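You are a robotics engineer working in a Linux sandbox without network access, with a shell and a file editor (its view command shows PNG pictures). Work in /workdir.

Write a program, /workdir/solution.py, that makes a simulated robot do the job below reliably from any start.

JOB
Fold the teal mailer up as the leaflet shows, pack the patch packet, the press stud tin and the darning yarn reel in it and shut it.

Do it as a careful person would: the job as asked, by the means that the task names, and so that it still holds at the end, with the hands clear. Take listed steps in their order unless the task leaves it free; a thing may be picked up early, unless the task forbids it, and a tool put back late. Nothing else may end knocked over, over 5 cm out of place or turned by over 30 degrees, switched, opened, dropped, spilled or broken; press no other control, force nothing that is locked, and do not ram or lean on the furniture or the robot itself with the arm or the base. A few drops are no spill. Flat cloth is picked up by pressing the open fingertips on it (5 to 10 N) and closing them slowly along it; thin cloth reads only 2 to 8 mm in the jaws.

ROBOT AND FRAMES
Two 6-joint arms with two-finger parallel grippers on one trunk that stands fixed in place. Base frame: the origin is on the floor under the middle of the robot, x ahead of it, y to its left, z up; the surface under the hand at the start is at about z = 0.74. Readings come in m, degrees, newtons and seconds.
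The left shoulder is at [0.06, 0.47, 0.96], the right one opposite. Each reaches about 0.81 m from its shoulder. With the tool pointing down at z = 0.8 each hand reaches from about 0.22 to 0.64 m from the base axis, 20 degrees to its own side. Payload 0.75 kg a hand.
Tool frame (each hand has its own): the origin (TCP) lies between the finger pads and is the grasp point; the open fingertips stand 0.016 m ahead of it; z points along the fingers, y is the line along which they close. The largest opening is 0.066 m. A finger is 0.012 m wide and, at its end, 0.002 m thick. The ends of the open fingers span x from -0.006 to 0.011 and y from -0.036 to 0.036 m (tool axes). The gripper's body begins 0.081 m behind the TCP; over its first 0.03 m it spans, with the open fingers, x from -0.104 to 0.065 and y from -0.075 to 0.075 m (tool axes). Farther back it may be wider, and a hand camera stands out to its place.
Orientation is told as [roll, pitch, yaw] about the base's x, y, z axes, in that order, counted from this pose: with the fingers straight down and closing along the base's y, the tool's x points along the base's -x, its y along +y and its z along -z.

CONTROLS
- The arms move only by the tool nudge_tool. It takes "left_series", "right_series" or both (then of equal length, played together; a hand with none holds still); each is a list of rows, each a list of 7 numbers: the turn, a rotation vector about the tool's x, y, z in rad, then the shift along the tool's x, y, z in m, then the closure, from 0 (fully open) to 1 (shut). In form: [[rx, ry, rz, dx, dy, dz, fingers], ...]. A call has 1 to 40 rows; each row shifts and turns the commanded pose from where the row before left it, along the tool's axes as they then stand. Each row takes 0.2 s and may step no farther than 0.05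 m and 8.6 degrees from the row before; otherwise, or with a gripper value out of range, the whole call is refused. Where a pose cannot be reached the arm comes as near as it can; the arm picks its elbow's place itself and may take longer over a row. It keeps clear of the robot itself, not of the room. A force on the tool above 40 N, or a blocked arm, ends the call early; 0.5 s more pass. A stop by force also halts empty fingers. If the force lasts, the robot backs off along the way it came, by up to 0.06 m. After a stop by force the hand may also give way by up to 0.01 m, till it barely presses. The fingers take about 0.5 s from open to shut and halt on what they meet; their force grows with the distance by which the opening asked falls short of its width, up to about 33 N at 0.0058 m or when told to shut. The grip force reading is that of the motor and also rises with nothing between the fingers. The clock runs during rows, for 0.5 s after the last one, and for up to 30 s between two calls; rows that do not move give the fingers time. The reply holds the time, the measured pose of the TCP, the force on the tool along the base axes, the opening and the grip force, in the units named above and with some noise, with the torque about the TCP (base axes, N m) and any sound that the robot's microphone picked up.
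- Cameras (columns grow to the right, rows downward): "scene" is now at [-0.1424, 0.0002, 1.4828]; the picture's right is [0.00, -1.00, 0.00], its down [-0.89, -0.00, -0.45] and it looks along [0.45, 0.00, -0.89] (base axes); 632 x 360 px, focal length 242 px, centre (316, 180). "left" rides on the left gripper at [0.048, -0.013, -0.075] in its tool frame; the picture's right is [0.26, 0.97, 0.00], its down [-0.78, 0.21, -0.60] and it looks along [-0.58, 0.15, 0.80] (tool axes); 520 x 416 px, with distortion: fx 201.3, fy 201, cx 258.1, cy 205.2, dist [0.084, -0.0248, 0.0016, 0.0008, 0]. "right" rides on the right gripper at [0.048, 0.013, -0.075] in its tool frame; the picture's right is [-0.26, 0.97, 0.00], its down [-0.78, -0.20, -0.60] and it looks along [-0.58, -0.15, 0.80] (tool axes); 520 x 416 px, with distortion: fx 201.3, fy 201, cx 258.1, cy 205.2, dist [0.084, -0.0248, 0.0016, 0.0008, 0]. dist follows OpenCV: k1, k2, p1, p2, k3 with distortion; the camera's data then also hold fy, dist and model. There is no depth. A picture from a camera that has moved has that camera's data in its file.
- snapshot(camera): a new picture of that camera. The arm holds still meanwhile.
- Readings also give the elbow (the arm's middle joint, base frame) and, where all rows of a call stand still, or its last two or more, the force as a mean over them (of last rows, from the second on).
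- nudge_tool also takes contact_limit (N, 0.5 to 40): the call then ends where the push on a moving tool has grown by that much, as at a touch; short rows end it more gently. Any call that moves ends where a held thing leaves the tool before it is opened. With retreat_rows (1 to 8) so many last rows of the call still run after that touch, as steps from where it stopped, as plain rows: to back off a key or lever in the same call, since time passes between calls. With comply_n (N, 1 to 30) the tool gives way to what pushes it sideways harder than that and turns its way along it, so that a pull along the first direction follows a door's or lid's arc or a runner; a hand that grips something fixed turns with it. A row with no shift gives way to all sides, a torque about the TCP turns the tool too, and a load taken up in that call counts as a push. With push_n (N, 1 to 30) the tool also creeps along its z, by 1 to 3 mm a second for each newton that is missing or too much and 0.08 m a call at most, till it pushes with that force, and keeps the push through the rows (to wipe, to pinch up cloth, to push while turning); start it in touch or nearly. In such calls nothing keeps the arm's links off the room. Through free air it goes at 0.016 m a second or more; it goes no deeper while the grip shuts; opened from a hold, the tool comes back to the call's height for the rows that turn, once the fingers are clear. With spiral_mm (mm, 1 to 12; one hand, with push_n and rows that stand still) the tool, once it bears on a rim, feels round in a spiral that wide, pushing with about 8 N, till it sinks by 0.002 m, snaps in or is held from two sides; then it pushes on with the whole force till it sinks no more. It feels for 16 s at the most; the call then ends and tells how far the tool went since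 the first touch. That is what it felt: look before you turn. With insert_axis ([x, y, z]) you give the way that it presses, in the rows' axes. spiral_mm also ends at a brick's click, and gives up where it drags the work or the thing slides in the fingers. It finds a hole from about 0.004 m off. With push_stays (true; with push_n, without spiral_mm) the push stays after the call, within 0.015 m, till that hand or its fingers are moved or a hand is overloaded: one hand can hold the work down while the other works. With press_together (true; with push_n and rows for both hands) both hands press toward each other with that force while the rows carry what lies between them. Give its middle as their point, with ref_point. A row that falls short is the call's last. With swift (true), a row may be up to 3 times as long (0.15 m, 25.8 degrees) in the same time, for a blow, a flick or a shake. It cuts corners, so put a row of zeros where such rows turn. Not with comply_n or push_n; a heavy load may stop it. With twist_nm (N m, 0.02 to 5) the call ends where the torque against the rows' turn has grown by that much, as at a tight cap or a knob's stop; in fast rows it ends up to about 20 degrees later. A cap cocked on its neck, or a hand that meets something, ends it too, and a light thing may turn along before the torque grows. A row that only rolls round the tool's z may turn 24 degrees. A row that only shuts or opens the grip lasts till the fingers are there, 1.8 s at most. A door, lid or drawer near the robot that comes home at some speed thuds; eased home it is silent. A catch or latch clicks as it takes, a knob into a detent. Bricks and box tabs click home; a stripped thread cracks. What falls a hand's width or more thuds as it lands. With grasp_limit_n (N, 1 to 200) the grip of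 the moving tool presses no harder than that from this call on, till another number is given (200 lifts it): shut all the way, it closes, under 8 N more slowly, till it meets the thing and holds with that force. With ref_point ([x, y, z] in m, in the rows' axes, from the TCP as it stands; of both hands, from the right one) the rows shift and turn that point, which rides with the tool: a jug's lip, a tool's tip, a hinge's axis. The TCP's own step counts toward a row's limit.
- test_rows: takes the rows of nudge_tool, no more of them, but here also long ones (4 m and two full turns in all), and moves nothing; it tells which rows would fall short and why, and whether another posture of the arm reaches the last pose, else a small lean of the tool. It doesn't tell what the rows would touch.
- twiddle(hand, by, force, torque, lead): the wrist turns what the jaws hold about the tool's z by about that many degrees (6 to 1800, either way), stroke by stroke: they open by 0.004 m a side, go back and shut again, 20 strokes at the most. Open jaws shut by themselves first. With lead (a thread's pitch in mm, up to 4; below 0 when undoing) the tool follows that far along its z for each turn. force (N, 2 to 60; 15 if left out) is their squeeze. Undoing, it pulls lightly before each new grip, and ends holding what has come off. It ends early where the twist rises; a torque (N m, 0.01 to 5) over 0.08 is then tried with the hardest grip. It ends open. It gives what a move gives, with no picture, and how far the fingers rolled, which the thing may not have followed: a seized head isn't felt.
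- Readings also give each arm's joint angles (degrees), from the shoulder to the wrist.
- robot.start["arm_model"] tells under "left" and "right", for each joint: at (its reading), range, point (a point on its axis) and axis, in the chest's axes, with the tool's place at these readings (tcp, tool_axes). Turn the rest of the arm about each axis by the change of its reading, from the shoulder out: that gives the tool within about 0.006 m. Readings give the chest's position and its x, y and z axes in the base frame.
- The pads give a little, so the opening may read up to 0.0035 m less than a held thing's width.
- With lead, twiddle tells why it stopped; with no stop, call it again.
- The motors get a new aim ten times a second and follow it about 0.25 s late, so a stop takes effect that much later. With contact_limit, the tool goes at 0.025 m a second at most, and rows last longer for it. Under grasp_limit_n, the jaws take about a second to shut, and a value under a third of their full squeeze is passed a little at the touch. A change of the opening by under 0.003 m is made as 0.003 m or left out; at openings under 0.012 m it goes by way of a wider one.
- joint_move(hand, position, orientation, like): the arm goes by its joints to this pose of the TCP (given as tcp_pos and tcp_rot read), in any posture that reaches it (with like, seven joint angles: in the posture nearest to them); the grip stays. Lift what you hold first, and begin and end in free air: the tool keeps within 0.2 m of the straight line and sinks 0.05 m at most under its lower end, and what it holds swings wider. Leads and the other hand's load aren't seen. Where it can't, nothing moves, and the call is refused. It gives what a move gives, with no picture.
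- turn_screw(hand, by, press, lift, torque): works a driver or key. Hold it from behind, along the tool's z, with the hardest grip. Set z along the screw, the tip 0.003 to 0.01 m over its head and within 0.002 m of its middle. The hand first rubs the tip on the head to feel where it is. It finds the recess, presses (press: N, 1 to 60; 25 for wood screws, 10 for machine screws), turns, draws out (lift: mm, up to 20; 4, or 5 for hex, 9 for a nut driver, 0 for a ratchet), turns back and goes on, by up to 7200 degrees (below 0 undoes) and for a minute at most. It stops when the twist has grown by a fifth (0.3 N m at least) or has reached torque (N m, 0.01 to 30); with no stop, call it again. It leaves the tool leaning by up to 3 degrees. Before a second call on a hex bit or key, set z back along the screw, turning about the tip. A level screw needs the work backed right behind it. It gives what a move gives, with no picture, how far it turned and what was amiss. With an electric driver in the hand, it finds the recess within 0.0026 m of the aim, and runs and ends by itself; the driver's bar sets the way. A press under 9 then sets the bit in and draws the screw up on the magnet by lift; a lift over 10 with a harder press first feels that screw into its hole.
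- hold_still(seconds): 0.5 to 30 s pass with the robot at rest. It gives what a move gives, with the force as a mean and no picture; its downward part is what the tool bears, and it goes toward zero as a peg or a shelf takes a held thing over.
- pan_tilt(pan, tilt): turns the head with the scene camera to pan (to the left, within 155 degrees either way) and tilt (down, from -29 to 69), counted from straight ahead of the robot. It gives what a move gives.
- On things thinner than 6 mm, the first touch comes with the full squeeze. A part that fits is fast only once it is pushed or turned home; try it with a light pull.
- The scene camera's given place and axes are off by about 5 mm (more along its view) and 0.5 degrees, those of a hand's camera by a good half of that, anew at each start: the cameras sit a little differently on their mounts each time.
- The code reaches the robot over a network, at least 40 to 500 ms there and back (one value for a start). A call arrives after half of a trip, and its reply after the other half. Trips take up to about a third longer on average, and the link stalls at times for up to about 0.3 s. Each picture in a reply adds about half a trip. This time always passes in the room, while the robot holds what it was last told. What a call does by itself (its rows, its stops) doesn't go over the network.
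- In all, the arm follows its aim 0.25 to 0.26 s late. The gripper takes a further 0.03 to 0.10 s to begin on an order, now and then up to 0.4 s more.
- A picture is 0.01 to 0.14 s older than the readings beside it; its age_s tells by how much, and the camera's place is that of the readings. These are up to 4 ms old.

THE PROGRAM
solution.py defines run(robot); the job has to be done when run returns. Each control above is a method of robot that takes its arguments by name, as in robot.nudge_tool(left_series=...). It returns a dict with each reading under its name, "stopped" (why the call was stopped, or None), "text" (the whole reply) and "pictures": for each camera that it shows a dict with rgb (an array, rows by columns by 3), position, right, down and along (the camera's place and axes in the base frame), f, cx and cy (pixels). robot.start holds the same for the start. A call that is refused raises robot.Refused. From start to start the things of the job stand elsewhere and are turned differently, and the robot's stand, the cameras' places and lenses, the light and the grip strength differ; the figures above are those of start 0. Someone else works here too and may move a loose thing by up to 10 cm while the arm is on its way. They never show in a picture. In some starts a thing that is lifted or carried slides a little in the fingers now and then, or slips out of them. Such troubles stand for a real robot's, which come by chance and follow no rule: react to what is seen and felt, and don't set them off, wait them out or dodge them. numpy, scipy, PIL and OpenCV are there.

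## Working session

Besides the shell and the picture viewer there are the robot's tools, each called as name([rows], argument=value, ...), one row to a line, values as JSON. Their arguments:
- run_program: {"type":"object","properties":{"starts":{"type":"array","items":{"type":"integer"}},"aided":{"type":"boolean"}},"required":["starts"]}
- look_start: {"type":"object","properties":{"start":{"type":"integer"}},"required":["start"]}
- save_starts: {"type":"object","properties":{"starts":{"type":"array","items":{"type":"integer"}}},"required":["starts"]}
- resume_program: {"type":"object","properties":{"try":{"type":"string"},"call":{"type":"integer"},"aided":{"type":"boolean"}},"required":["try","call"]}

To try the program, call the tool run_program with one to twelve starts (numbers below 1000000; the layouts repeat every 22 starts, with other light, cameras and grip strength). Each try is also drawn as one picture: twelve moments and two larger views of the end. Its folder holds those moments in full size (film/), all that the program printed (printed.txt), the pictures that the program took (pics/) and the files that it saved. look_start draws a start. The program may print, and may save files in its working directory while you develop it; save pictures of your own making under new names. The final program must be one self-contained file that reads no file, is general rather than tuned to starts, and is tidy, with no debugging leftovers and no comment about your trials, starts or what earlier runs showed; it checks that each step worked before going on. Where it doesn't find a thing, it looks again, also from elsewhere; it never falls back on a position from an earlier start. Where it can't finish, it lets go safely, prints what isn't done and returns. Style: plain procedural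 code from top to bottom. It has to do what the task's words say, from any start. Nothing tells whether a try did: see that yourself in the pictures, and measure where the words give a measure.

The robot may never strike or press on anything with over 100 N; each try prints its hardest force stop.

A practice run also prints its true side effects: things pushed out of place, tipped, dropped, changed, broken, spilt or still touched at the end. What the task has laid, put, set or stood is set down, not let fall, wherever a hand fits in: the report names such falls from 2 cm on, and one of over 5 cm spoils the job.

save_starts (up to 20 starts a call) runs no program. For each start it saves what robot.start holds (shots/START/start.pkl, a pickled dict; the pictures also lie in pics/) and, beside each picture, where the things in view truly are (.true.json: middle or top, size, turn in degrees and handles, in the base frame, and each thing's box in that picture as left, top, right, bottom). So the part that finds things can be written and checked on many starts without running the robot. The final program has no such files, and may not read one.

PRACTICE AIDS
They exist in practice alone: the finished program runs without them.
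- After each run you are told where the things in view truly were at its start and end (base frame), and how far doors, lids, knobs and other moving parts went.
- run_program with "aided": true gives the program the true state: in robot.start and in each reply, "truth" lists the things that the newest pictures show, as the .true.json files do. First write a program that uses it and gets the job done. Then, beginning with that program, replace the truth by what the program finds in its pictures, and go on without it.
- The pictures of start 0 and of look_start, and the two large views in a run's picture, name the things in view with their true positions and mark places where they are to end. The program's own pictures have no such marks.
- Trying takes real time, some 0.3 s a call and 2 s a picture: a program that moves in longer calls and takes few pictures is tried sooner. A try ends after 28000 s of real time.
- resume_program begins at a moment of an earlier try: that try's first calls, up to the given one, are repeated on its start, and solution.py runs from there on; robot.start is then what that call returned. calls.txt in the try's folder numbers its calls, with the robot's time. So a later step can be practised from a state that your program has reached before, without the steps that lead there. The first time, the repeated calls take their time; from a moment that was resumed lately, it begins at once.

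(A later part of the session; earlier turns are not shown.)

run_program(starts=[56,57,58,59,60,61,62,63,64,65,77,91], aided=false)

```text
start 56: the program ran to its end; ended at 606 s after 336 calls; force stops 0; side effects: none; picture: runs/064_start56/film.png
truly, at the start (base frame, m): teal mailer middle [0.357, 0.033, 0.741], turned -119.0 degrees; patch packet middle [0.408, 0.314, 0.749], turned -27.0 degrees; teal mailer inside top [0.36, 0.031, 0.743], turned -119.0 degrees; press stud tin middle [0.411, -0.224, 0.75], turned -56.0 degrees; darning yarn reel middle [0.496, -0.321, 0.755], turned -125.0 degrees; teal mailer left front ear middle [0.34, 0.172, 0.741], turned to -0.0 degrees (shut 90.0, open 0.0); teal mailer front wall middle [0.284, 0.072, 0.741], turned to 0.0 degrees (shut 90.0, open 0.0); teal mailer left outer wall middle [0.416, 0.14, 0.741], turned to -0.0 degrees (shut 90.0, open 0.0); teal mailer left wall top middle [0.431, 0.168, 0.741], turned to 0.0 degrees (shut 90.0, open 0.0); teal mailer left inner wall middle [0.447, 0.196, 0.741], turned to 0.0 degrees (shut 90.0, open 0.0); teal mailer left back ear middle [0.483, 0.093, 0.741], turned to 0.0 degrees (shut 90.0, open 0.0); teal mailer right back ear middle [0.374, -0.106, 0.741], turned to 0.0 degrees (shut 90.0, open 0.0); teal mailer right lid wing middle [0.452, -0.137, 0.741], turned to 0.0 degrees (shut 90.0, open 0.0); teal mailer back wall middle [0.43, -0.007, 0.741], turned to -0.0 degrees (shut 90.0, open 0.0); teal mailer right inner wall middle [0.267, -0.131, 0.741], turned to 0.0 degrees (shut 90.0, open 0.0); teal mailer right front ear middle [0.231, -0.028, 0.741], turned to -0.0 degrees (shut 90.0, open 0.0)
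truly, at the end (base frame, m): teal mailer middle [0.37, 0.005, 0.741], turned -92.0 degrees; teal mailer left wall top middle [0.373, 0.095, 0.799], turned to 93.5 degrees (shut 90.0, open 0.0); teal mailer left outer wall middle [0.373, 0.099, 0.771], turned to 89.5 degrees (shut 90.0, open 0.0); teal mailer right wall top middle [0.367, -0.085, 0.799], turned to 91.5 degrees (shut 90.0, open 0.0); teal mailer left inner wall middle [0.373, 0.091, 0.771], turned to 85.7 degrees (shut 90.0, open 0.0); teal mailer left lid wing middle [0.373, 0.085, 0.776], turned to 95.4 degrees (shut 90.0, open 0.0); teal mailer right outer wall middle [0.367, -0.088, 0.771], turned to 89.5 degrees (shut 90.0, open 0.0); teal mailer right inner wall middle [0.367, -0.081, 0.771], turned to 87.8 degrees (shut 90.0, open 0.0); teal mailer right lid wing middle [0.368, -0.076, 0.776], turned to 93.3 degrees (shut 90.0, open 0.0); teal mailer lid middle [0.37, 0.005, 0.797], turned to 91.5 degrees (shut 90.0, open 0.0); teal mailer back wall middle [0.423, 0.003, 0.771], turned to 91.1 degrees (shut 90.0, open 0.0); teal mailer tuck flap middle [0.318, 0.007, 0.769], turned to 88.1 degrees (shut 90.0, open 0.0); teal mailer front wall middle [0.315, 0.007, 0.77], turned to 89.3 degrees (shut 90.0, open 0.0); mailer leaflet middle [0.783, -0.11, 0.873], turned -86.0 degrees
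truly, parts that move: teal mailer left front ear turns from 90 (shut) to 0 (open) degrees: -0 at the start, -0 to 164.7 on the way, 89.5 at the end; teal mailer front wall turns from 90 (shut) to 0 (open) degrees: 0 at the start, -3.6 to 90.7 on the way, 89.3 at the end; teal mailer left outer wall turns from 90 (shut) to 0 (open) degrees: -0 at the start, -1.3 to 90.3 on the way, 89.5 at the end; teal mailer left wall top turns from 90 (shut) to 0 (open) degrees: 0 at the start, 0 to 98.8 on the way, 93.5 at the end; teal mailer left inner wall turns from 90 (shut) to 0 (open) degrees: 0 at the start, 0 to 110 on the way, 85.7 at the end; teal mailer left back ear turns from 90 (shut) to 0 (open) degrees: 0 at the start, -35.3 to 163.6 on the way, 89.5 at the end; teal mailer right back ear turns from 90 (shut) to 0 (open) degrees: 0 at the start, -16.8 to 161.6 on the way, 89.5 at the end; teal mailer right lid wing turns from 90 (shut) to 0 (open) degrees: 0 at the start, -0.3 to 161.8 on the way, 93.3 at the end
The mailer is folded, packed and shut.

start 57: the program ran to its end; ended at 604 s after 336 calls; force stops 0; side effects: none; picture: runs/064_start57/film.png
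truly, at the start (base frame, m): teal mailer middle [0.388, -0.088, 0.741], turned -116.0 degrees; patch packet middle [0.32, 0.173, 0.749], turned -24.0 degrees; teal mailer inside top [0.392, -0.089, 0.743], turned -116.0 degrees; press stud tin middle [0.386, -0.326, 0.75], turned -91.0 degrees; darning yarn reel middle [0.466, -0.326, 0.755], turned -108.0 degrees; teal mailer right lid wing middle [0.491, -0.253, 0.741], turned to 0.0 degrees (shut 90.0, open 0.0); teal mailer right back ear middle [0.412, -0.226, 0.741], turned to 0.0 degrees (shut 90.0, open 0.0); teal mailer left front ear middle [0.365, 0.05, 0.741], turned to -0.0 degrees (shut 90.0, open 0.0); teal mailer right inner wall middle [0.306, -0.255, 0.741], turned to 0.0 degrees (shut 90.0, open 0.0); teal mailer right wall top middle [0.32, -0.227, 0.741], turned to 0.0 degrees (shut 90.0, open 0.0); teal mailer left outer wall middle [0.442, 0.022, 0.741], turned to -0.0 degrees (shut 90.0, open 0.0); teal mailer front wall middle [0.314, -0.051, 0.741], turned to 0.0 degrees (shut 90.0, open 0.0); teal mailer right outer wall middle [0.335, -0.198, 0.741], turned to -0.0 degrees (shut 90.0, open 0.0); teal mailer lid middle [0.536, -0.16, 0.741], turned to -0.0 degrees (shut 90.0, open 0.0); teal mailer left wall top middle [0.456, 0.051, 0.741], turned to 0.0 degrees (shut 90.0, open 0.0); teal mailer tuck flap middle [0.606, -0.194, 0.741], turned to -0.0 degrees (shut 90.0, open 0.0)
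truly, at the end (base frame, m): teal mailer middle [0.378, 0.002, 0.741], turned -96.0 degrees; teal mailer left wall top middle [0.388, 0.092, 0.8], turned to 88.3 degrees (shut 90.0, open 0.0); teal mailer right wall top middle [0.369, -0.088, 0.799], turned to 94.6 degrees (shut 90.0, open 0.0); teal mailer left outer wall middle [0.388, 0.095, 0.771], turned to 89.5 degrees (shut 90.0, open 0.0); teal mailer left inner wall middle [0.387, 0.088, 0.771], turned to 91.0 degrees (shut 90.0, open 0.0); teal mailer left lid wing middle [0.387, 0.082, 0.776], turned to 95.6 degrees (shut 90.0, open 0.0); teal mailer right outer wall middle [0.369, -0.091, 0.771], turned to 89.5 degrees (shut 90.0, open 0.0); teal mailer right inner wall middle [0.37, -0.084, 0.77], turned to 84.7 degrees (shut 90.0, open 0.0); teal mailer right lid wing middle [0.371, -0.078, 0.776], turned to 92.8 degrees (shut 90.0, open 0.0); teal mailer lid middle [0.379, 0.002, 0.797], turned to 91.4 degrees (shut 90.0, open 0.0); teal mailer tuck flap middle [0.327, 0.007, 0.769], turned to 88.1 degrees (shut 90.0, open 0.0); teal mailer back wall middle [0.432, -0.003, 0.771], turned to 91.1 degrees (shut 90.0, open 0.0); teal mailer front wall middle [0.324, 0.008, 0.77], turned to 89.3 degrees (shut 90.0, open 0.0); mailer leaflet middle [0.791, 0.036, 0.873], turned -88.0 degrees
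truly, parts that move: teal mailer right lid wing turns from 90 (shut) to 0 (open) degrees: 0 at the start, 0 to 160.1 on the way, 92.8 at the end; teal mailer right back ear turns from 90 (shut) to 0 (open) degrees: 0 at the start, -13.5 to 160.5 on the way, 89.5 at the end; teal mailer left front ear turns from 90 (shut) to 0 (open) degrees: -0 at the start, -0 to 164.3 on the way, 89.5 at the end; teal mailer right inner wall turns from 90 (shut) to 0 (open) degrees: 0 at the start, 0 to 108.5 on the way, 84.7 at the end; teal mailer right wall top turns from 90 (shut) to 0 (open) degrees: 0 at the start, 0 to 98.5 on the way, 94.6 at the end; teal mailer left outer wall turns from 90 (shut) to 0 (open) degrees: -0 at the start, -1.3 to 90.3 on the way, 89.5 at the end; teal mailer front wall turns from 90 (shut) to 0 (open) degrees: 0 at the start, -3.6 to 90.6 on the way, 89.3 at the end; teal mailer right outer wall turns from 90 (shut) to 0 (open) degrees: -0 at the start, -1.3 to 90.3 on the way, 89.5 at the end
The mailer is folded, packed and shut.

start 58: the program ran to its end; ended at 627 s after 333 calls; force stops 0; side effects: none; picture: runs/064_start58/film.png
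truly, at the start (base frame, m): teal mailer middle [0.319, -0.002, 0.741], turned -103.0 degrees; patch packet middle [0.366, 0.281, 0.749], turned -36.0 degrees; teal mailer inside top [0.323, -0.003, 0.743], turned -103.0 degrees; press stud tin middle [0.385, -0.347, 0.75], turned -53.0 degrees; darning yarn reel middle [0.54, -0.263, 0.755], turned -99.0 degrees; teal mailer left outer wall middle [0.347, 0.117, 0.741], turned to -0.0 degrees (shut 90.0, open 0.0); teal mailer left wall top middle [0.355, 0.148, 0.741], turned to 0.0 degrees (shut 90.0, open 0.0); teal mailer left front ear middle [0.266, 0.127, 0.741], turned to -0.0 degrees (shut 90.0, open 0.0); teal mailer left inner wall middle [0.362, 0.179, 0.741], turned to 0.0 degrees (shut 90.0, open 0.0); teal mailer left back ear middle [0.425, 0.089, 0.741], turned to 0.0 degrees (shut 90.0, open 0.0); teal mailer front wall middle [0.239, 0.017, 0.741], turned to -0.0 degrees (shut 90.0, open 0.0); teal mailer back wall middle [0.4, -0.022, 0.741], turned to -0.0 degrees (shut 90.0, open 0.0); teal mailer right lid wing middle [0.456, -0.141, 0.741], turned to 0.0 degrees (shut 90.0, open 0.0); teal mailer right inner wall middle [0.276, -0.184, 0.741], turned to 0.0 degrees (shut 90.0, open 0.0); teal mailer left lid wing middle [0.504, 0.06, 0.741], turned to 0.0 degrees (shut 90.0, open 0.0); teal mailer right back ear middle [0.372, -0.132, 0.741], turned to 0.0 degrees (shut 90.0, open 0.0)
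truly, at the end (base frame, m): teal mailer middle [0.382, 0.001, 0.741], turned -91.0 degrees; teal mailer left wall top middle [0.383, 0.091, 0.8], turned to 86.3 degrees (shut 90.0, open 0.0); teal mailer right wall top middle [0.381, -0.089, 0.799], turned to 92.3 degrees (shut 90.0, open 0.0); teal mailer left outer wall middle [0.383, 0.094, 0.771], turned to 89.5 degrees (shut 90.0, open 0.0); teal mailer right outer wall middle [0.381, -0.093, 0.771], turned to 89.5 degrees (shut 90.0, open 0.0); teal mailer left inner wall middle [0.383, 0.087, 0.771], turned to 93.0 degrees (shut 90.0, open 0.0); teal mailer left lid wing middle [0.383, 0.082, 0.776], turned to 93.0 degrees (shut 90.0, open 0.0); teal mailer right inner wall middle [0.381, -0.085, 0.771], turned to 87.0 degrees (shut 90.0, open 0.0); teal mailer right lid wing middle [0.382, -0.079, 0.776], turned to 95.7 degrees (shut 90.0, open 0.0); teal mailer lid middle [0.382, 0.001, 0.797], turned to 91.5 degrees (shut 90.0, open 0.0); teal mailer back wall middle [0.435, 0.0, 0.771], turned to 91.1 degrees (shut 90.0, open 0.0); teal mailer tuck flap middle [0.331, 0.001, 0.769], turned to 88.1 degrees (shut 90.0, open 0.0); teal mailer front wall middle [0.328, 0.001, 0.77], turned to 89.3 degrees (shut 90.0, open 0.0); mailer leaflet middle [0.784, -0.043, 0.873], turned -85.0 degrees
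truly, parts that move: teal mailer left outer wall turns from 90 (shut) to 0 (open) degrees: -0 at the start, -1.2 to 90.4 on the way, 89.5 at the end; teal mailer left wall top turns from 90 (shut) to 0 (open) degrees: 0 at the start, -0.3 to 98.9 on the way, 86.3 at the end; teal mailer left front ear turns from 90 (shut) to 0 (open) degrees: -0 at the start, -0 to 162.9 on the way, 89.5 at the end; teal mailer left inner wall turns from 90 (shut) to 0 (open) degrees: 0 at the start, -0.3 to 107.4 on the way, 93 at the end; teal mailer left back ear turns from 90 (shut) to 0 (open) degrees: 0 at the start, -29.5 to 163.8 on the way, 89.5 at the end; teal mailer front wall turns from 90 (shut) to 0 (open) degrees: -0 at the start, -3.4 to 91.2 on the way, 89.3 at the end; teal mailer back wall turns from 90 (shut) to 0 (open) degrees: -0 at the start, -0.7 to 144.5 on the way, 91.1 at the end; teal mailer right lid wing turns from 90 (shut) to 0 (open) degrees: 0 at the start, 0 to 164.7 on the way, 95.7 at the end
The mailer is folded, packed and shut.

start 59: the program ran to its end; ended at 709 s after 343 calls; force stops 0; side effects: none; picture: runs/064_start59/film.png
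truly, at the start (base frame, m): teal mailer middle [0.372, -0.063, 0.741], turned -75.0 degrees; patch packet middle [0.482, 0.271, 0.749], turned 11.0 degrees; teal mailer inside top [0.376, -0.062, 0.743], turned -75.0 degrees; press stud tin middle [0.355, -0.325, 0.75], turned -59.0 degrees; darning yarn reel middle [0.515, -0.267, 0.755], turned -89.0 degrees; teal mailer left wall top middle [0.332, 0.087, 0.741], turned to 0.0 degrees (shut 90.0, open 0.0); teal mailer left outer wall middle [0.34, 0.055, 0.741], turned to -0.0 degrees (shut 90.0, open 0.0); teal mailer left inner wall middle [0.324, 0.117, 0.741], turned to 0.0 degrees (shut 90.0, open 0.0); teal mailer left back ear middle [0.422, 0.068, 0.741], turned to 0.0 degrees (shut 90.0, open 0.0); teal mailer left front ear middle [0.264, 0.026, 0.741], turned to -0.0 degrees (shut 90.0, open 0.0); teal mailer left lid wing middle [0.505, 0.08, 0.741], turned to 0.0 degrees (shut 90.0, open 0.0); teal mailer back wall middle [0.452, -0.041, 0.741], turned to -0.0 degrees (shut 90.0, open 0.0); teal mailer front wall middle [0.292, -0.084, 0.741], turned to 0.0 degrees (shut 90.0, open 0.0); teal mailer right inner wall middle [0.421, -0.243, 0.741], turned to 0.0 degrees (shut 90.0, open 0.0); teal mailer right wall top middle [0.412, -0.212, 0.741], turned to 0.0 degrees (shut 90.0, open 0.0); teal mailer right outer wall middle [0.404, -0.181, 0.741], turned to -0.0 degrees (shut 90.0, open 0.0)
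truly, at the end (base frame, m): teal mailer middle [0.376, 0.002, 0.741], turned -94.0 degrees; teal mailer left wall top middle [0.383, 0.091, 0.8], turned to 88.6 degrees (shut 90.0, open 0.0); teal mailer right wall top middle [0.37, -0.088, 0.799], turned to 94.7 degrees (shut 90.0, open 0.0); teal mailer left outer wall middle [0.384, 0.095, 0.771], turned to 89.5 degrees (shut 90.0, open 0.0); teal mailer right outer wall middle [0.369, -0.092, 0.771], turned to 89.6 degrees (shut 90.0, open 0.0); teal mailer left inner wall middle [0.383, 0.088, 0.771], turned to 90.7 degrees (shut 90.0, open 0.0); teal mailer left lid wing middle [0.383, 0.082, 0.776], turned to 94.4 degrees (shut 90.0, open 0.0); teal mailer right inner wall middle [0.37, -0.085, 0.77], turned to 84.6 degrees (shut 90.0, open 0.0); teal mailer right lid wing middle [0.371, -0.078, 0.776], turned to 96.6 degrees (shut 90.0, open 0.0); teal mailer lid middle [0.377, 0.001, 0.797], turned to 91.5 degrees (shut 90.0, open 0.0); teal mailer back wall middle [0.43, -0.003, 0.771], turned to 91.1 degrees (shut 90.0, open 0.0); teal mailer tuck flap middle [0.325, 0.005, 0.769], turned to 88.1 degrees (shut 90.0, open 0.0); teal mailer front wall middle [0.322, 0.006, 0.77], turned to 89.3 degrees (shut 90.0, open 0.0); mailer leaflet middle [0.775, -0.022, 0.873], turned -101.0 degrees
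truly, parts that move: teal mailer left wall top turns from 90 (shut) to 0 (open) degrees: 0 at the start, -0.1 to 98.7 on the way, 88.6 at the end; teal mailer left outer wall turns from 90 (shut) to 0 (open) degrees: -0 at the start, -1.2 to 90.3 on the way, 89.5 at the end; teal mailer left inner wall turns from 90 (shut) to 0 (open) degrees: 0 at the start, 0 to 104.5 on the way, 90.7 at the end; teal mailer left back ear turns from 90 (shut) to 0 (open) degrees: 0 at the start, -31.2 to 162.9 on the way, 89.5 at the end; teal mailer left front ear turns from 90 (shut) to 0 (open) degrees: -0 at the start, -0 to 164.6 on the way, 89.5 at the end; teal mailer left lid wing turns from 90 (shut) to 0 (open) degrees: 0 at the start, 0 to 163.9 on the way, 94.4 at the end; teal mailer back wall turns from 90 (shut) to 0 (open) degrees: -0 at the start, -0.5 to 146.2 on the way, 91.1 at the end; teal mailer front wall turns from 90 (shut) to 0 (open) degrees: 0 at the start, -3.6 to 90.8 on the way, 89.3 at the end
The mailer is folded, packed and shut.

start 60: the program ran to its end; ended at 604 s after 327 calls; force stops 0; side effects: none; picture: runs/064_start60/film.png
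truly, at the start (base frame, m): teal mailer middle [0.339, 0.02, 0.741], turned -108.0 degrees; patch packet middle [0.384, 0.327, 0.749], turned 25.0 degrees; teal mailer inside top [0.343, 0.019, 0.743], turned -108.0 degrees; press stud tin middle [0.373, -0.279, 0.75], turned -112.0 degrees; darning yarn reel middle [0.561, -0.272, 0.755], turned -58.0 degrees; teal mailer right inner wall middle [0.281, -0.157, 0.741], turned to 0.0 degrees (shut 90.0, open 0.0); teal mailer right back ear middle [0.381, -0.113, 0.741], turned to 0.0 degrees (shut 90.0, open 0.0); teal mailer right wall top middle [0.291, -0.127, 0.741], turned to 0.0 degrees (shut 90.0, open 0.0); teal mailer right outer wall middle [0.301, -0.096, 0.741], turned to -0.0 degrees (shut 90.0, open 0.0); teal mailer right lid wing middle [0.464, -0.129, 0.741], turned to 0.0 degrees (shut 90.0, open 0.0); teal mailer right front ear middle [0.226, -0.063, 0.741], turned to -0.0 degrees (shut 90.0, open 0.0); teal mailer front wall middle [0.26, 0.046, 0.741], turned to 0.0 degrees (shut 90.0, open 0.0); teal mailer back wall middle [0.418, -0.006, 0.741], turned to -0.0 degrees (shut 90.0, open 0.0); teal mailer left front ear middle [0.296, 0.153, 0.741], turned to -0.0 degrees (shut 90.0, open 0.0); teal mailer lid middle [0.495, -0.031, 0.741], turned to -0.0 degrees (shut 90.0, open 0.0); teal mailer left outer wall middle [0.377, 0.136, 0.741], turned to -0.0 degrees (shut 90.0, open 0.0)
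truly, at the end (base frame, m): teal mailer middle [0.378, 0.008, 0.741], turned -92.0 degrees; teal mailer left wall top middle [0.381, 0.098, 0.799], turned to 93.1 degrees (shut 90.0, open 0.0); teal mailer left outer wall middle [0.381, 0.101, 0.771], turned to 89.5 degrees (shut 90.0, open 0.0); teal mailer right wall top middle [0.376, -0.083, 0.8], turned to 87.3 degrees (shut 90.0, open 0.0); teal mailer left inner wall middle [0.381, 0.094, 0.771], turned to 86.2 degrees (shut 90.0, open 0.0); teal mailer left lid wing middle [0.381, 0.088, 0.776], turned to 94.8 degrees (shut 90.0, open 0.0); teal mailer right outer wall middle [0.376, -0.086, 0.771], turned to 89.5 degrees (shut 90.0, open 0.0); teal mailer right inner wall middle [0.376, -0.079, 0.771], turned to 91.9 degrees (shut 90.0, open 0.0); teal mailer right lid wing middle [0.377, -0.074, 0.776], turned to 92.2 degrees (shut 90.0, open 0.0); teal mailer lid middle [0.379, 0.008, 0.797], turned to 91.4 degrees (shut 90.0, open 0.0); teal mailer back wall middle [0.432, 0.006, 0.771], turned to 91.1 degrees (shut 90.0, open 0.0); teal mailer tuck flap middle [0.327, 0.009, 0.769], turned to 88.1 degrees (shut 90.0, open 0.0); teal mailer front wall middle [0.324, 0.009, 0.77], turned to 89.3 degrees (shut 90.0, open 0.0)
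truly, parts that move: teal mailer right inner wall turns from 90 (shut) to 0 (open) degrees: 0 at the start, 0 to 107.7 on the way, 91.9 at the end; teal mailer right back ear turns from 90 (shut) to 0 (open) degrees: 0 at the start, -12.2 to 163.1 on the way, 89.5 at the end; teal mailer right wall top turns from 90 (shut) to 0 (open) degrees: 0 at the start, 0 to 98.1 on the way, 87.3 at the end; teal mailer right outer wall turns from 90 (shut) to 0 (open) degrees: -0 at the start, -1.2 to 90 on the way, 89.5 at the end; teal mailer right lid wing turns from 90 (shut) to 0 (open) degrees: 0 at the start, 0 to 158.8 on the way, 92.2 at the end; teal mailer right front ear turns from 90 (shut) to 0 (open) degrees: -0 at the start, -0.8 to 161.4 on the way, 89.5 at the end; teal mailer front wall turns from 90 (shut) to 0 (open) degrees: 0 at the start, -3.6 to 90.6 on the way, 89.3 at the end; teal mailer back wall turns from 90 (shut) to 0 (open) degrees: -0 at the start, -0.5 to 144.5 on the way, 91.1 at the end
The mailer is folded, packed and shut.

start 61: the program ran to its end; ended at 688 s after 373 calls; force stops 0; side effects: none; picture: runs/064_start61/film.png
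truly, at the start (base frame, m): teal mailer middle [0.37, -0.042, 0.741], turned -80.0 degrees; patch packet middle [0.534, 0.173, 0.749], turned -36.0 degrees; teal mailer inside top [0.374, -0.041, 0.743], turned -80.0 degrees; press stud tin middle [0.391, -0.327, 0.75], turned -79.0 degrees; darning yarn reel middle [0.517, -0.311, 0.755], turned -90.0 degrees; teal mailer right wall top middle [0.397, -0.194, 0.741], turned to 0.0 degrees (shut 90.0, open 0.0); teal mailer right inner wall middle [0.403, -0.225, 0.741], turned to 0.0 degrees (shut 90.0, open 0.0); teal mailer right outer wall middle [0.392, -0.162, 0.741], turned to -0.0 degrees (shut 90.0, open 0.0); teal mailer right front ear middle [0.31, -0.168, 0.741], turned to -0.0 degrees (shut 90.0, open 0.0); teal mailer left front ear middle [0.269, 0.056, 0.741], turned to -0.0 degrees (shut 90.0, open 0.0); teal mailer left outer wall middle [0.348, 0.079, 0.741], turned to -0.0 degrees (shut 90.0, open 0.0); teal mailer right back ear middle [0.47, -0.139, 0.741], turned to 0.0 degrees (shut 90.0, open 0.0); teal mailer left wall top middle [0.342, 0.111, 0.741], turned to 0.0 degrees (shut 90.0, open 0.0); teal mailer left inner wall middle [0.337, 0.142, 0.741], turned to 0.0 degrees (shut 90.0, open 0.0); teal mailer front wall middle [0.288, -0.056, 0.741], turned to 0.0 degrees (shut 90.0, open 0.0); teal mailer left back ear middle [0.43, 0.085, 0.741], turned to 0.0 degrees (shut 90.0, open 0.0)
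truly, at the end (base frame, m): teal mailer middle [0.377, -0.004, 0.741], turned -92.0 degrees; teal mailer right wall top middle [0.375, -0.094, 0.799], turned to 93.7 degrees (shut 90.0, open 0.0); teal mailer left wall top middle [0.379, 0.086, 0.799], turned to 93.0 degrees (shut 90.0, open 0.0); teal mailer right outer wall middle [0.375, -0.097, 0.771], turned to 89.5 degrees (shut 90.0, open 0.0); teal mailer left outer wall middle [0.38, 0.09, 0.771], turned to 89.5 degrees (shut 90.0, open 0.0); teal mailer right inner wall middle [0.375, -0.09, 0.771], turned to 85.6 degrees (shut 90.0, open 0.0); teal mailer right lid wing middle [0.376, -0.084, 0.776], turned to 95.0 degrees (shut 90.0, open 0.0); teal mailer left inner wall middle [0.379, 0.082, 0.771], turned to 86.3 degrees (shut 90.0, open 0.0); teal mailer left lid wing middle [0.38, 0.077, 0.776], turned to 93.9 degrees (shut 90.0, open 0.0); teal mailer lid middle [0.377, -0.004, 0.797], turned to 91.3 degrees (shut 90.0, open 0.0); teal mailer back wall middle [0.43, -0.005, 0.771], turned to 91.2 degrees (shut 90.0, open 0.0); teal mailer tuck flap middle [0.326, -0.003, 0.769], turned to 88.3 degrees (shut 90.0, open 0.0); teal mailer front wall middle [0.323, -0.003, 0.77], turned to 89.2 degrees (shut 90.0, open 0.0); mailer leaflet middle [0.784, 0.029, 0.873], turned -77.0 degrees
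truly, parts that move: teal mailer right wall top turns from 90 (shut) to 0 (open) degrees: 0 at the start, 0 to 98.6 on the way, 93.7 at the end; teal mailer right inner wall turns from 90 (shut) to 0 (open) degrees: 0 at the start, 0 to 109.6 on the way, 85.6 at the end; teal mailer right outer wall turns from 90 (shut) to 0 (open) degrees: -0 at the start, -1.3 to 90.4 on the way, 89.5 at the end; teal mailer right front ear turns from 90 (shut) to 0 (open) degrees: -0 at the start, -1.7 to 161.4 on the way, 89.5 at the end; teal mailer left front ear turns from 90 (shut) to 0 (open) degrees: -0 at the start, -0 to 160.4 on the way, 89.5 at the end; teal mailer left outer wall turns from 90 (shut) to 0 (open) degrees: -0 at the start, -1.2 to 90.4 on the way, 89.5 at the end; teal mailer right back ear turns from 90 (shut) to 0 (open) degrees: 0 at the start, -14.6 to 166.2 on the way, 89.5 at the end; teal mailer left wall top turns from 90 (shut) to 0 (open) degrees: 0 at the start, 0 to 98.8 on the way, 93 at the end
Trouble: the right hand lost its grip
The mailer is folded, packed and shut.

start 62: the program ran to its end; ended at 733 s after 339 calls; force stops 0; side effects: none; picture: runs/064_start62/film.png
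truly, at the start (base frame, m): teal mailer middle [0.342, -0.061, 0.741], turned -64.0 degrees; patch packet middle [0.413, 0.261, 0.749], turned 28.0 degrees; teal mailer inside top [0.345, -0.059, 0.743], turned -64.0 degrees; press stud tin middle [0.337, -0.313, 0.75], turned -102.0 degrees; darning yarn reel middle [0.446, -0.328, 0.755], turned -97.0 degrees; teal mailer left back ear middle [0.365, 0.077, 0.741], turned to 0.0 degrees (shut 90.0, open 0.0); teal mailer left outer wall middle [0.288, 0.049, 0.741], turned to -0.0 degrees (shut 90.0, open 0.0); teal mailer left wall top middle [0.273, 0.078, 0.741], turned to 0.0 degrees (shut 90.0, open 0.0); teal mailer back wall middle [0.416, -0.024, 0.741], turned to -0.0 degrees (shut 90.0, open 0.0); teal mailer left lid wing middle [0.444, 0.104, 0.741], turned to 0.0 degrees (shut 90.0, open 0.0); teal mailer left inner wall middle [0.26, 0.107, 0.741], turned to 0.0 degrees (shut 90.0, open 0.0); teal mailer left front ear middle [0.218, 0.005, 0.741], turned to -0.0 degrees (shut 90.0, open 0.0); teal mailer lid middle [0.489, 0.011, 0.741], turned to -0.0 degrees (shut 90.0, open 0.0); teal mailer front wall middle [0.267, -0.097, 0.741], turned to 0.0 degrees (shut 90.0, open 0.0); teal mailer tuck flap middle [0.559, 0.046, 0.741], turned to -0.0 degrees (shut 90.0, open 0.0); teal mailer right back ear middle [0.465, -0.127, 0.741], turned to 0.0 degrees (shut 90.0, open 0.0)
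truly, at the end (base frame, m): teal mailer middle [0.375, 0.002, 0.741], turned -92.0 degrees; teal mailer left wall top middle [0.379, 0.092, 0.8], turned to 89.3 degrees (shut 90.0, open 0.0); teal mailer right wall top middle [0.371, -0.088, 0.8], turned to 90.0 degrees (shut 90.0, open 0.0); teal mailer left outer wall middle [0.379, 0.095, 0.771], turned to 89.5 degrees (shut 90.0, open 0.0); teal mailer right outer wall middle [0.371, -0.092, 0.771], turned to 89.5 degrees (shut 90.0, open 0.0); teal mailer left inner wall middle [0.378, 0.088, 0.771], turned to 90.0 degrees (shut 90.0, open 0.0); teal mailer left lid wing middle [0.379, 0.081, 0.776], turned to 96.7 degrees (shut 90.0, open 0.0); teal mailer right inner wall middle [0.371, -0.085, 0.771], turned to 89.3 degrees (shut 90.0, open 0.0); teal mailer right lid wing middle [0.373, -0.079, 0.776], turned to 94.5 degrees (shut 90.0, open 0.0); teal mailer lid middle [0.375, 0.002, 0.797], turned to 91.5 degrees (shut 90.0, open 0.0); teal mailer back wall middle [0.428, 0.0, 0.771], turned to 91.1 degrees (shut 90.0, open 0.0); teal mailer tuck flap middle [0.324, 0.004, 0.769], turned to 88.1 degrees (shut 90.0, open 0.0); teal mailer front wall middle [0.321, 0.004, 0.77], turned to 89.3 degrees (shut 90.0, open 0.0); mailer leaflet middle [0.759, -0.067, 0.873], turned -93.0 degrees
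truly, parts that move: teal mailer left back ear turns from 90 (shut) to 0 (open) degrees: 0 at the start, -25.9 to 162.4 on the way, 89.5 at the end; teal mailer left outer wall turns from 90 (shut) to 0 (open) degrees: -0 at the start, -1.2 to 90.1 on the way, 89.5 at the end; teal mailer left wall top turns from 90 (shut) to 0 (open) degrees: 0 at the start, 0 to 98.5 on the way, 89.3 at the end; teal mailer back wall turns from 90 (shut) to 0 (open) degrees: -0 at the start, -0.4 to 147 on the way, 91.1 at the end; teal mailer left lid wing turns from 90 (shut) to 0 (open) degrees: 0 at the start, 0 to 165.9 on the way, 96.7 at the end; teal mailer left inner wall turns from 90 (shut) to 0 (open) degrees: 0 at the start, 0 to 109.6 on the way, 90 at the end; teal mailer left front ear turns from 90 (shut) to 0 (open) degrees: -0 at the start, -0 to 163.3 on the way, 89.5 at the end; teal mailer lid turns from 90 (shut) to 0 (open) degrees: -0 at the start, -2.1 to 91.5 on the way, 91.5 at the end
The mailer is folded, packed and shut.

start 63: the program ran to its end; ended at 586 s after 334 calls; force stops 0; side effects: none; picture: runs/064_start63/film.png
truly, at the start (base frame, m): teal mailer middle [0.324, 0.015, 0.741], turned -100.0 degrees; patch packet middle [0.342, 0.33, 0.749], turned -9.0 degrees; teal mailer inside top [0.328, 0.014, 0.743], turned -100.0 degrees; press stud tin middle [0.439, -0.206, 0.75], turned -56.0 degrees; darning yarn reel middle [0.512, -0.198, 0.755], turned -82.0 degrees; teal mailer right wall top middle [0.298, -0.138, 0.741], turned to 0.0 degrees (shut 90.0, open 0.0); teal mailer right inner wall middle [0.292, -0.169, 0.741], turned to 0.0 degrees (shut 90.0, open 0.0); teal mailer right outer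 wall middle [0.303, -0.106, 0.741], turned to -0.0 degrees (shut 90.0, open 0.0); teal mailer right back ear middle [0.385, -0.111, 0.741], turned to 0.0 degrees (shut 90.0, open 0.0); teal mailer left front ear middle [0.263, 0.141, 0.741], turned to -0.0 degrees (shut 90.0, open 0.0); teal mailer front wall middle [0.243, 0.029, 0.741], turned to -0.0 degrees (shut 90.0, open 0.0); teal mailer left outer wall middle [0.345, 0.135, 0.741], turned to -0.0 degrees (shut 90.0, open 0.0); teal mailer right front ear middle [0.224, -0.083, 0.741], turned to -0.0 degrees (shut 90.0, open 0.0); teal mailer left wall top middle [0.351, 0.167, 0.741], turned to 0.0 degrees (shut 90.0, open 0.0); teal mailer left inner wall middle [0.356, 0.198, 0.741], turned to 0.0 degrees (shut 90.0, open 0.0); teal mailer right lid wing middle [0.469, -0.115, 0.741], turned to 0.0 degrees (shut 90.0, open 0.0)
truly, at the end (base frame, m): teal mailer middle [0.376, 0.009, 0.741], turned -91.0 degrees; teal mailer left wall top middle [0.378, 0.099, 0.8], turned to 89.0 degrees (shut 90.0, open 0.0); teal mailer right wall top middle [0.374, -0.081, 0.799], turned to 94.0 degrees (shut 90.0, open 0.0); teal mailer left outer wall middle [0.378, 0.102, 0.771], turned to 89.5 degrees (shut 90.0, open 0.0); teal mailer left inner wall middle [0.377, 0.095, 0.771], turned to 90.3 degrees (shut 90.0, open 0.0); teal mailer left lid wing middle [0.378, 0.089, 0.776], turned to 95.3 degrees (shut 90.0, open 0.0); teal mailer right outer wall middle [0.373, -0.085, 0.771], turned to 89.5 degrees (shut 90.0, open 0.0); teal mailer right inner wall middle [0.374, -0.078, 0.771], turned to 85.3 degrees (shut 90.0, open 0.0); teal mailer right lid wing middle [0.375, -0.072, 0.776], turned to 92.9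 degrees (shut 90.0, open 0.0); teal mailer lid middle [0.376, 0.009, 0.797], turned to 91.5 degrees (shut 90.0, open 0.0); teal mailer back wall middle [0.429, 0.008, 0.771], turned to 91.1 degrees (shut 90.0, open 0.0); teal mailer tuck flap middle [0.324, 0.01, 0.769], turned to 88.1 degrees (shut 90.0, open 0.0); teal mailer front wall middle [0.321, 0.01, 0.77], turned to 89.3 degrees (shut 90.0, open 0.0); mailer leaflet middle [0.782, 0.004, 0.873], turned -86.0 degrees
truly, parts that move: teal mailer right wall top turns from 90 (shut) to 0 (open) degrees: 0 at the start, 0 to 98.4 on the way, 94 at the end; teal mailer right inner wall turns from 90 (shut) to 0 (open) degrees: 0 at the start, 0 to 107.6 on the way, 85.3 at the end; teal mailer right outer wall turns from 90 (shut) to 0 (open) degrees: -0 at the start, -1.3 to 90.3 on the way, 89.5 at the end; teal mailer right back ear turns from 90 (shut) to 0 (open) degrees: 0 at the start, -14.2 to 162 on the way, 89.5 at the end; teal mailer left front ear turns from 90 (shut) to 0 (open) degrees: -0 at the start, -0 to 162.9 on the way, 89.5 at the end; teal mailer front wall turns from 90 (shut) to 0 (open) degrees: -0 at the start, -3.2 to 91 on the way, 89.3 at the end; teal mailer left outer wall turns from 90 (shut) to 0 (open) degrees: -0 at the start, -1.3 to 90.3 on the way, 89.5 at the end; teal mailer right front ear turns from 90 (shut) to 0 (open) degrees: -0 at the start, -1.3 to 164.4 on the way, 89.5 at the end
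The mailer is folded, packed and shut.

start 64: the program ran to its end; ended at 567 s after 319 calls; force stops 0; side effects: none; picture: runs/064_start64/film.png
truly, at the start (base frame, m): teal mailer middle [0.315, -0.074, 0.741], turned -102.0 degrees; patch packet middle [0.288, 0.289, 0.749], turned -16.0 degrees; teal mailer inside top [0.319, -0.075, 0.743], turned -102.0 degrees; press stud tin middle [0.356, -0.331, 0.75], turned -85.0 degrees; darning yarn reel middle [0.51, -0.269, 0.755], turned -77.0 degrees; teal mailer left wall top middle [0.347, 0.077, 0.741], turned to 0.0 degrees (shut 90.0, open 0.0); teal mailer left outer wall middle [0.34, 0.046, 0.741], turned to -0.0 degrees (shut 90.0, open 0.0); teal mailer left inner wall middle [0.354, 0.108, 0.741], turned to 0.0 degrees (shut 90.0, open 0.0); teal mailer left back ear middle [0.418, 0.02, 0.741], turned to 0.0 degrees (shut 90.0, open 0.0); teal mailer left front ear middle [0.259, 0.054, 0.741], turned to -0.0 degrees (shut 90.0, open 0.0); teal mailer back wall middle [0.396, -0.091, 0.741], turned to -0.0 degrees (shut 90.0, open 0.0); teal mailer left lid wing middle [0.498, -0.007, 0.741], turned to 0.0 degrees (shut 90.0, open 0.0); teal mailer front wall middle [0.234, -0.057, 0.741], turned to -0.0 degrees (shut 90.0, open 0.0); teal mailer right inner wall middle [0.277, -0.257, 0.741], turned to 0.0 degrees (shut 90.0, open 0.0); teal mailer right back ear middle [0.372, -0.202, 0.741], turned to 0.0 degrees (shut 90.0, open 0.0); teal mailer right wall top middle [0.283, -0.226, 0.741], turned to 0.0 degrees (shut 90.0, open 0.0)
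truly, at the end (base frame, m): teal mailer middle [0.378, 0.001, 0.741], turned -93.0 degrees; teal mailer left wall top middle [0.383, 0.091, 0.799], turned to 91.6 degrees (shut 90.0, open 0.0); teal mailer right wall top middle [0.373, -0.089, 0.8], turned to 85.2 degrees (shut 90.0, open 0.0); teal mailer left outer wall middle [0.383, 0.095, 0.771], turned to 89.5 degrees (shut 90.0, open 0.0); teal mailer left inner wall middle [0.383, 0.087, 0.771], turned to 87.7 degrees (shut 90.0, open 0.0); teal mailer left lid wing middle [0.383, 0.081, 0.776], turned to 95.7 degrees (shut 90.0, open 0.0); teal mailer right outer wall middle [0.373, -0.092, 0.771], turned to 89.5 degrees (shut 90.0, open 0.0); teal mailer right inner wall middle [0.373, -0.085, 0.772], turned to 94.1 degrees (shut 90.0, open 0.0); teal mailer right lid wing middle [0.374, -0.08, 0.776], turned to 91.5 degrees (shut 90.0, open 0.0); teal mailer lid middle [0.379, 0.001, 0.797], turned to 91.5 degrees (shut 90.0, open 0.0); teal mailer back wall middle [0.431, -0.002, 0.771], turned to 91.1 degrees (shut 90.0, open 0.0); teal mailer tuck flap middle [0.327, 0.004, 0.769], turned to 88.1 degrees (shut 90.0, open 0.0); teal mailer front wall middle [0.324, 0.004, 0.77], turned to 89.3 degrees (shut 90.0, open 0.0); mailer leaflet middle [0.77, 0.048, 0.873], turned -81.0 degrees
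truly, parts that move: teal mailer left wall top turns from 90 (shut) to 0 (open) degrees: 0 at the start, 0 to 98.8 on the way, 91.6 at the end; teal mailer left outer wall turns from 90 (shut) to 0 (open) degrees: -0 at the start, -1.2 to 90.2 on the way, 89.5 at the end; teal mailer left inner wall turns from 90 (shut) to 0 (open) degrees: 0 at the start, 0 to 107.8 on the way, 87.7 at the end; teal mailer left back ear turns from 90 (shut) to 0 (open) degrees: 0 at the start, -24.5 to 162.9 on the way, 89.5 at the end; teal mailer left front ear turns from 90 (shut) to 0 (open) degrees: -0 at the start, -0 to 165.5 on the way, 89.5 at the end; teal mailer back wall turns from 90 (shut) to 0 (open) degrees: -0 at the start, -0.6 to 142.3 on the way, 91.1 at the end; teal mailer left lid wing turns from 90 (shut) to 0 (open) degrees: 0 at the start, 0 to 165.8 on the way, 95.7 at the end; teal mailer front wall turns from 90 (shut) to 0 (open) degrees: -0 at the start, -3.7 to 90.2 on the way, 89.3 at the end
The mailer is folded, packed and shut.

start 65: the program ran to its end; ended at 622 s after 341 calls; force stops 0; side effects: none; picture: runs/064_start65/film.png
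truly, at the start (base frame, m): teal mailer middle [0.339, 0.013, 0.741], turned -68.0 degrees; patch packet middle [0.41, 0.304, 0.749], turned -28.0 degrees; teal mailer inside top [0.343, 0.015, 0.743], turned -68.0 degrees; press stud tin middle [0.464, -0.217, 0.75], turned -58.0 degrees; darning yarn reel middle [0.53, -0.328, 0.755], turned -57.0 degrees; teal mailer left outer wall middle [0.293, 0.127, 0.741], turned to -0.0 degrees (shut 90.0, open 0.0); teal mailer left back ear middle [0.372, 0.149, 0.741], turned to 0.0 degrees (shut 90.0, open 0.0); teal mailer left wall top middle [0.281, 0.157, 0.741], turned to 0.0 degrees (shut 90.0, open 0.0); teal mailer back wall middle [0.416, 0.045, 0.741], turned to -0.0 degrees (shut 90.0, open 0.0); teal mailer left inner wall middle [0.269, 0.186, 0.741], turned to 0.0 degrees (shut 90.0, open 0.0); teal mailer left front ear middle [0.221, 0.088, 0.741], turned to -0.0 degrees (shut 90.0, open 0.0); teal mailer right inner wall middle [0.41, -0.159, 0.741], turned to 0.0 degrees (shut 90.0, open 0.0); teal mailer left lid wing middle [0.453, 0.171, 0.741], turned to 0.0 degrees (shut 90.0, open 0.0); teal mailer front wall middle [0.263, -0.018, 0.741], turned to 0.0 degrees (shut 90.0, open 0.0); teal mailer right wall top middle [0.398, -0.13, 0.741], turned to 0.0 degrees (shut 90.0, open 0.0); teal mailer right front ear middle [0.307, -0.123, 0.741], turned to -0.0 degrees (shut 90.0, open 0.0)
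truly, at the end (base frame, m): teal mailer middle [0.375, 0.004, 0.741], turned -92.0 degrees; teal mailer left wall top middle [0.378, 0.094, 0.8], turned to 86.7 degrees (shut 90.0, open 0.0); teal mailer right wall top middle [0.371, -0.086, 0.799], turned to 90.7 degrees (shut 90.0, open 0.0); teal mailer left outer wall middle [0.378, 0.097, 0.771], turned to 89.5 degrees (shut 90.0, open 0.0); teal mailer right outer wall middle [0.371, -0.09, 0.771], turned to 89.5 degrees (shut 90.0, open 0.0); teal mailer left inner wall middle [0.378, 0.09, 0.771], turned to 92.6 degrees (shut 90.0, open 0.0); teal mailer left lid wing middle [0.378, 0.085, 0.776], turned to 92.4 degrees (shut 90.0, open 0.0); teal mailer right inner wall middle [0.371, -0.083, 0.771], turned to 88.6 degrees (shut 90.0, open 0.0); teal mailer right lid wing middle [0.372, -0.077, 0.776], turned to 92.8 degrees (shut 90.0, open 0.0); teal mailer lid middle [0.375, 0.004, 0.797], turned to 91.5 degrees (shut 90.0, open 0.0); teal mailer back wall middle [0.428, 0.002, 0.771], turned to 91.1 degrees (shut 90.0, open 0.0); teal mailer tuck flap middle [0.323, 0.006, 0.769], turned to 88.1 degrees (shut 90.0, open 0.0); teal mailer front wall middle [0.32, 0.006, 0.77], turned to 89.3 degrees (shut 90.0, open 0.0); mailer leaflet middle [0.776, 0.034, 0.873], turned -94.0 degrees
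truly, parts that move: teal mailer left outer wall turns from 90 (shut) to 0 (open) degrees: -0 at the start, -1.3 to 90.3 on the way, 89.5 at the end; teal mailer left back ear turns from 90 (shut) to 0 (open) degrees: 0 at the start, -29.4 to 161.6 on the way, 89.5 at the end; teal mailer left wall top turns from 90 (shut) to 0 (open) degrees: 0 at the start, 0 to 99 on the way, 86.7 at the end; teal mailer back wall turns from 90 (shut) to 0 (open) degrees: -0 at the start, -0.4 to 143.8 on the way, 91.1 at the end; teal mailer left inner wall turns from 90 (shut) to 0 (open) degrees: 0 at the start, 0 to 109.8 on the way, 92.6 at the end; teal mailer left front ear turns from 90 (shut) to 0 (open) degrees: -0 at the start, -0 to 164.2 on the way, 89.5 at the end; teal mailer right inner wall turns from 90 (shut) to 0 (open) degrees: 0 at the start, 0 to 109.5 on the way, 88.6 at the end; teal mailer left lid wing turns from 90 (shut) to 0 (open) degrees: 0 at the start, 0 to 161.4 on the way, 92.4 at the end
The mailer is folded, packed and shut.

start 77: the program ran to its end; ended at 575 s after 327 calls; force stops 0; side effects: none; picture: runs/064_start77/film.png
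truly, at the start (base frame, m): teal mailer middle [0.352, -0.044, 0.741], turned -81.0 degrees; patch packet middle [0.424, 0.344, 0.749], turned 31.0 degrees; teal mailer inside top [0.356, -0.043, 0.743], turned -81.0 degrees; press stud tin middle [0.365, -0.337, 0.75], turned -115.0 degrees; darning yarn reel middle [0.434, -0.323, 0.755], turned -104.0 degrees; teal mailer left outer wall middle [0.333, 0.077, 0.741], turned to -0.0 degrees (shut 90.0, open 0.0); teal mailer left wall top middle [0.328, 0.109, 0.741], turned to 0.0 degrees (shut 90.0, open 0.0); teal mailer left inner wall middle [0.324, 0.141, 0.741], turned to 0.0 degrees (shut 90.0, open 0.0); teal mailer left back ear middle [0.415, 0.081, 0.741], turned to 0.0 degrees (shut 90.0, open 0.0); teal mailer left front ear middle [0.254, 0.056, 0.741], turned to -0.0 degrees (shut 90.0, open 0.0); teal mailer right inner wall middle [0.38, -0.228, 0.741], turned to 0.0 degrees (shut 90.0, open 0.0); teal mailer back wall middle [0.434, -0.031, 0.741], turned to -0.0 degrees (shut 90.0, open 0.0); teal mailer right wall top middle [0.375, -0.197, 0.741], turned to 0.0 degrees (shut 90.0, open 0.0); teal mailer front wall middle [0.27, -0.056, 0.741], turned to 0.0 degrees (shut 90.0, open 0.0); teal mailer left lid wing middle [0.499, 0.083, 0.741], turned to 0.0 degrees (shut 90.0, open 0.0); teal mailer right outer wall middle [0.37, -0.165, 0.741], turned to -0.0 degrees (shut 90.0, open 0.0)
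truly, at the end (base frame, m): teal mailer middle [0.369, 0.0, 0.741], turned -93.0 degrees; teal mailer left wall top middle [0.374, 0.09, 0.799], turned to 90.7 degrees (shut 90.0, open 0.0); teal mailer right wall top middle [0.365, -0.09, 0.799], turned to 91.2 degrees (shut 90.0, open 0.0); teal mailer left outer wall middle [0.374, 0.094, 0.771], turned to 89.5 degrees (shut 90.0, open 0.0); teal mailer left inner wall middle [0.373, 0.086, 0.771], turned to 88.6 degrees (shut 90.0, open 0.0); teal mailer right outer wall middle [0.365, -0.093, 0.771], turned to 89.5 degrees (shut 90.0, open 0.0); teal mailer left lid wing middle [0.374, 0.08, 0.776], turned to 94.7 degrees (shut 90.0, open 0.0); teal mailer right inner wall middle [0.365, -0.086, 0.771], turned to 88.1 degrees (shut 90.0, open 0.0); teal mailer right lid wing middle [0.366, -0.081, 0.776], turned to 93.6 degrees (shut 90.0, open 0.0); teal mailer lid middle [0.37, 0.0, 0.797], turned to 91.4 degrees (shut 90.0, open 0.0); teal mailer back wall middle [0.423, -0.002, 0.771], turned to 91.1 degrees (shut 90.0, open 0.0); teal mailer tuck flap middle [0.318, 0.002, 0.769], turned to 88.1 degrees (shut 90.0, open 0.0); teal mailer front wall middle [0.315, 0.003, 0.77], turned to 89.3 degrees (shut 90.0, open 0.0); mailer leaflet middle [0.748, 0.124, 0.873], turned -75.0 degrees
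truly, parts that move: teal mailer left outer wall turns from 90 (shut) to 0 (open) degrees: -0 at the start, -1.2 to 90.3 on the way, 89.5 at the end; teal mailer left wall top turns from 90 (shut) to 0 (open) degrees: 0 at the start, 0 to 98.8 on the way, 90.7 at the end; teal mailer left inner wall turns from 90 (shut) to 0 (open) degrees: 0 at the start, 0 to 107.7 on the way, 88.6 at the end; teal mailer left back ear turns from 90 (shut) to 0 (open) degrees: 0 at the start, -27.8 to 163.3 on the way, 89.5 at the end; teal mailer left front ear turns from 90 (shut) to 0 (open) degrees: -0 at the start, -0 to 163.6 on the way, 89.5 at the end; teal mailer right inner wall turns from 90 (shut) to 0 (open) degrees: 0 at the start, 0 to 106.2 on the way, 88.1 at the end; teal mailer back wall turns from 90 (shut) to 0 (open) degrees: -0 at the start, -0.5 to 145.7 on the way, 91.1 at the end; teal mailer right wall top turns from 90 (shut) to 0 (open) degrees: 0 at the start, 0 to 98.7 on the way, 91.2 at the end
The mailer is folded, packed and shut.

start 91: the program ran to its end; ended at 563 s after 338 calls; force stops 0; side effects: none; picture: runs/064_start91/film.png
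truly, at the start (base frame, m): teal mailer middle [0.329, -0.014, 0.741], turned -96.0 degrees; patch packet middle [0.472, 0.223, 0.749], turned -27.0 degrees; teal mailer inside top [0.333, -0.014, 0.743], turned -96.0 degrees; press stud tin middle [0.417, -0.222, 0.75], turned -58.0 degrees; darning yarn reel middle [0.59, -0.176, 0.755], turned -101.0 degrees; teal mailer right back ear middle [0.398, -0.136, 0.741], turned to 0.0 degrees (shut 90.0, open 0.0); teal mailer right wall top middle [0.312, -0.168, 0.741], turned to 0.0 degrees (shut 90.0, open 0.0); teal mailer left wall top middle [0.346, 0.14, 0.741], turned to 0.0 degrees (shut 90.0, open 0.0); teal mailer left outer wall middle [0.343, 0.108, 0.741], turned to -0.0 degrees (shut 90.0, open 0.0); teal mailer right outer wall middle [0.316, -0.135, 0.741], turned to -0.0 degrees (shut 90.0, open 0.0); teal mailer right inner wall middle [0.309, -0.199, 0.741], turned to 0.0 degrees (shut 90.0, open 0.0); teal mailer left inner wall middle [0.35, 0.172, 0.741], turned to 0.0 degrees (shut 90.0, open 0.0); teal mailer left front ear middle [0.261, 0.108, 0.741], turned to -0.0 degrees (shut 90.0, open 0.0); teal mailer right lid wing middle [0.482, -0.134, 0.741], turned to 0.0 degrees (shut 90.0, open 0.0); teal mailer left back ear middle [0.423, 0.09, 0.741], turned to 0.0 degrees (shut 90.0, open 0.0); teal mailer right front ear middle [0.236, -0.117, 0.741], turned to -0.0 degrees (shut 90.0, open 0.0)
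truly, at the end (base frame, m): teal mailer middle [0.373, -0.002, 0.741], turned -90.0 degrees; patch packet middle [0.385, 0.038, 0.752], turned 179.0 degrees; teal mailer inside top [0.377, -0.002, 0.743], turned -90.0 degrees; press stud tin middle [0.394, -0.038, 0.753], turned 91.0 degrees; darning yarn reel middle [0.623, -0.102, 0.755], turned -103.0 degrees; teal mailer left lid wing middle [0.428, 0.101, 0.853], turned to 0.7 degrees (shut 90.0, open 0.0); teal mailer right lid wing middle [0.426, -0.106, 0.853], turned to 0.6 degrees (shut 90.0, open 0.0); teal mailer left wall top middle [0.374, 0.088, 0.799], turned to 93.7 degrees (shut 90.0, open 0.0); teal mailer right wall top middle [0.372, -0.092, 0.8], turned to 84.3 degrees (shut 90.0, open 0.0); teal mailer left outer wall middle [0.374, 0.092, 0.771], turned to 89.5 degrees (shut 90.0, open 0.0); teal mailer right outer wall middle [0.372, -0.095, 0.771], turned to 89.5 degrees (shut 90.0, open 0.0); teal mailer right front ear middle [0.342, -0.092, 0.769], turned to 89.5 degrees (shut 90.0, open 0.0); teal mailer left inner wall middle [0.374, 0.085, 0.771], turned to 85.5 degrees (shut 90.0, open 0.0); teal mailer right inner wall middle [0.372, -0.088, 0.772], turned to 94.9 degrees (shut 90.0, open 0.0); teal mailer tuck flap middle [0.427, -0.002, 0.93], turned to -0.0 degrees (shut 90.0, open 0.0); teal mailer lid middle [0.427, -0.002, 0.852], turned to 0.8 degrees (shut 90.0, open 0.0)
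truly, parts that move: teal mailer right back ear turns from 90 (shut) to 0 (open) degrees: 0 at the start, -13 to 162.2 on the way, 89.5 at the end; teal mailer right wall top turns from 90 (shut) to 0 (open) degrees: 0 at the start, 0 to 98.7 on the way, 84.3 at the end; teal mailer left wall top turns from 90 (shut) to 0 (open) degrees: 0 at the start, 0 to 98.9 on the way, 93.7 at the end; teal mailer left outer wall turns from 90 (shut) to 0 (open) degrees: -0 at the start, -1.2 to 90.2 on the way, 89.5 at the end; teal mailer right outer wall turns from 90 (shut) to 0 (open) degrees: -0 at the start, -1.2 to 90.3 on the way, 89.5 at the end; teal mailer right inner wall turns from 90 (shut) to 0 (open) degrees: 0 at the start, 0 to 109.8 on the way, 94.9 at the end; teal mailer left inner wall turns from 90 (shut) to 0 (open) degrees: 0 at the start, 0 to 107.4 on the way, 85.5 at the end; teal mailer left front ear turns from 90 (shut) to 0 (open) degrees: -0 at the start, -0 to 165.7 on the way, 89.5 at the end
Trouble: a move was cut short
Trouble: a move was cut short
Trouble: a move was cut short
Trouble: a move was cut short
Not done: pack the darning yarn reel; crease the lid's wings; fold in the lid's wings; tuck the flap in and shut the lid
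```

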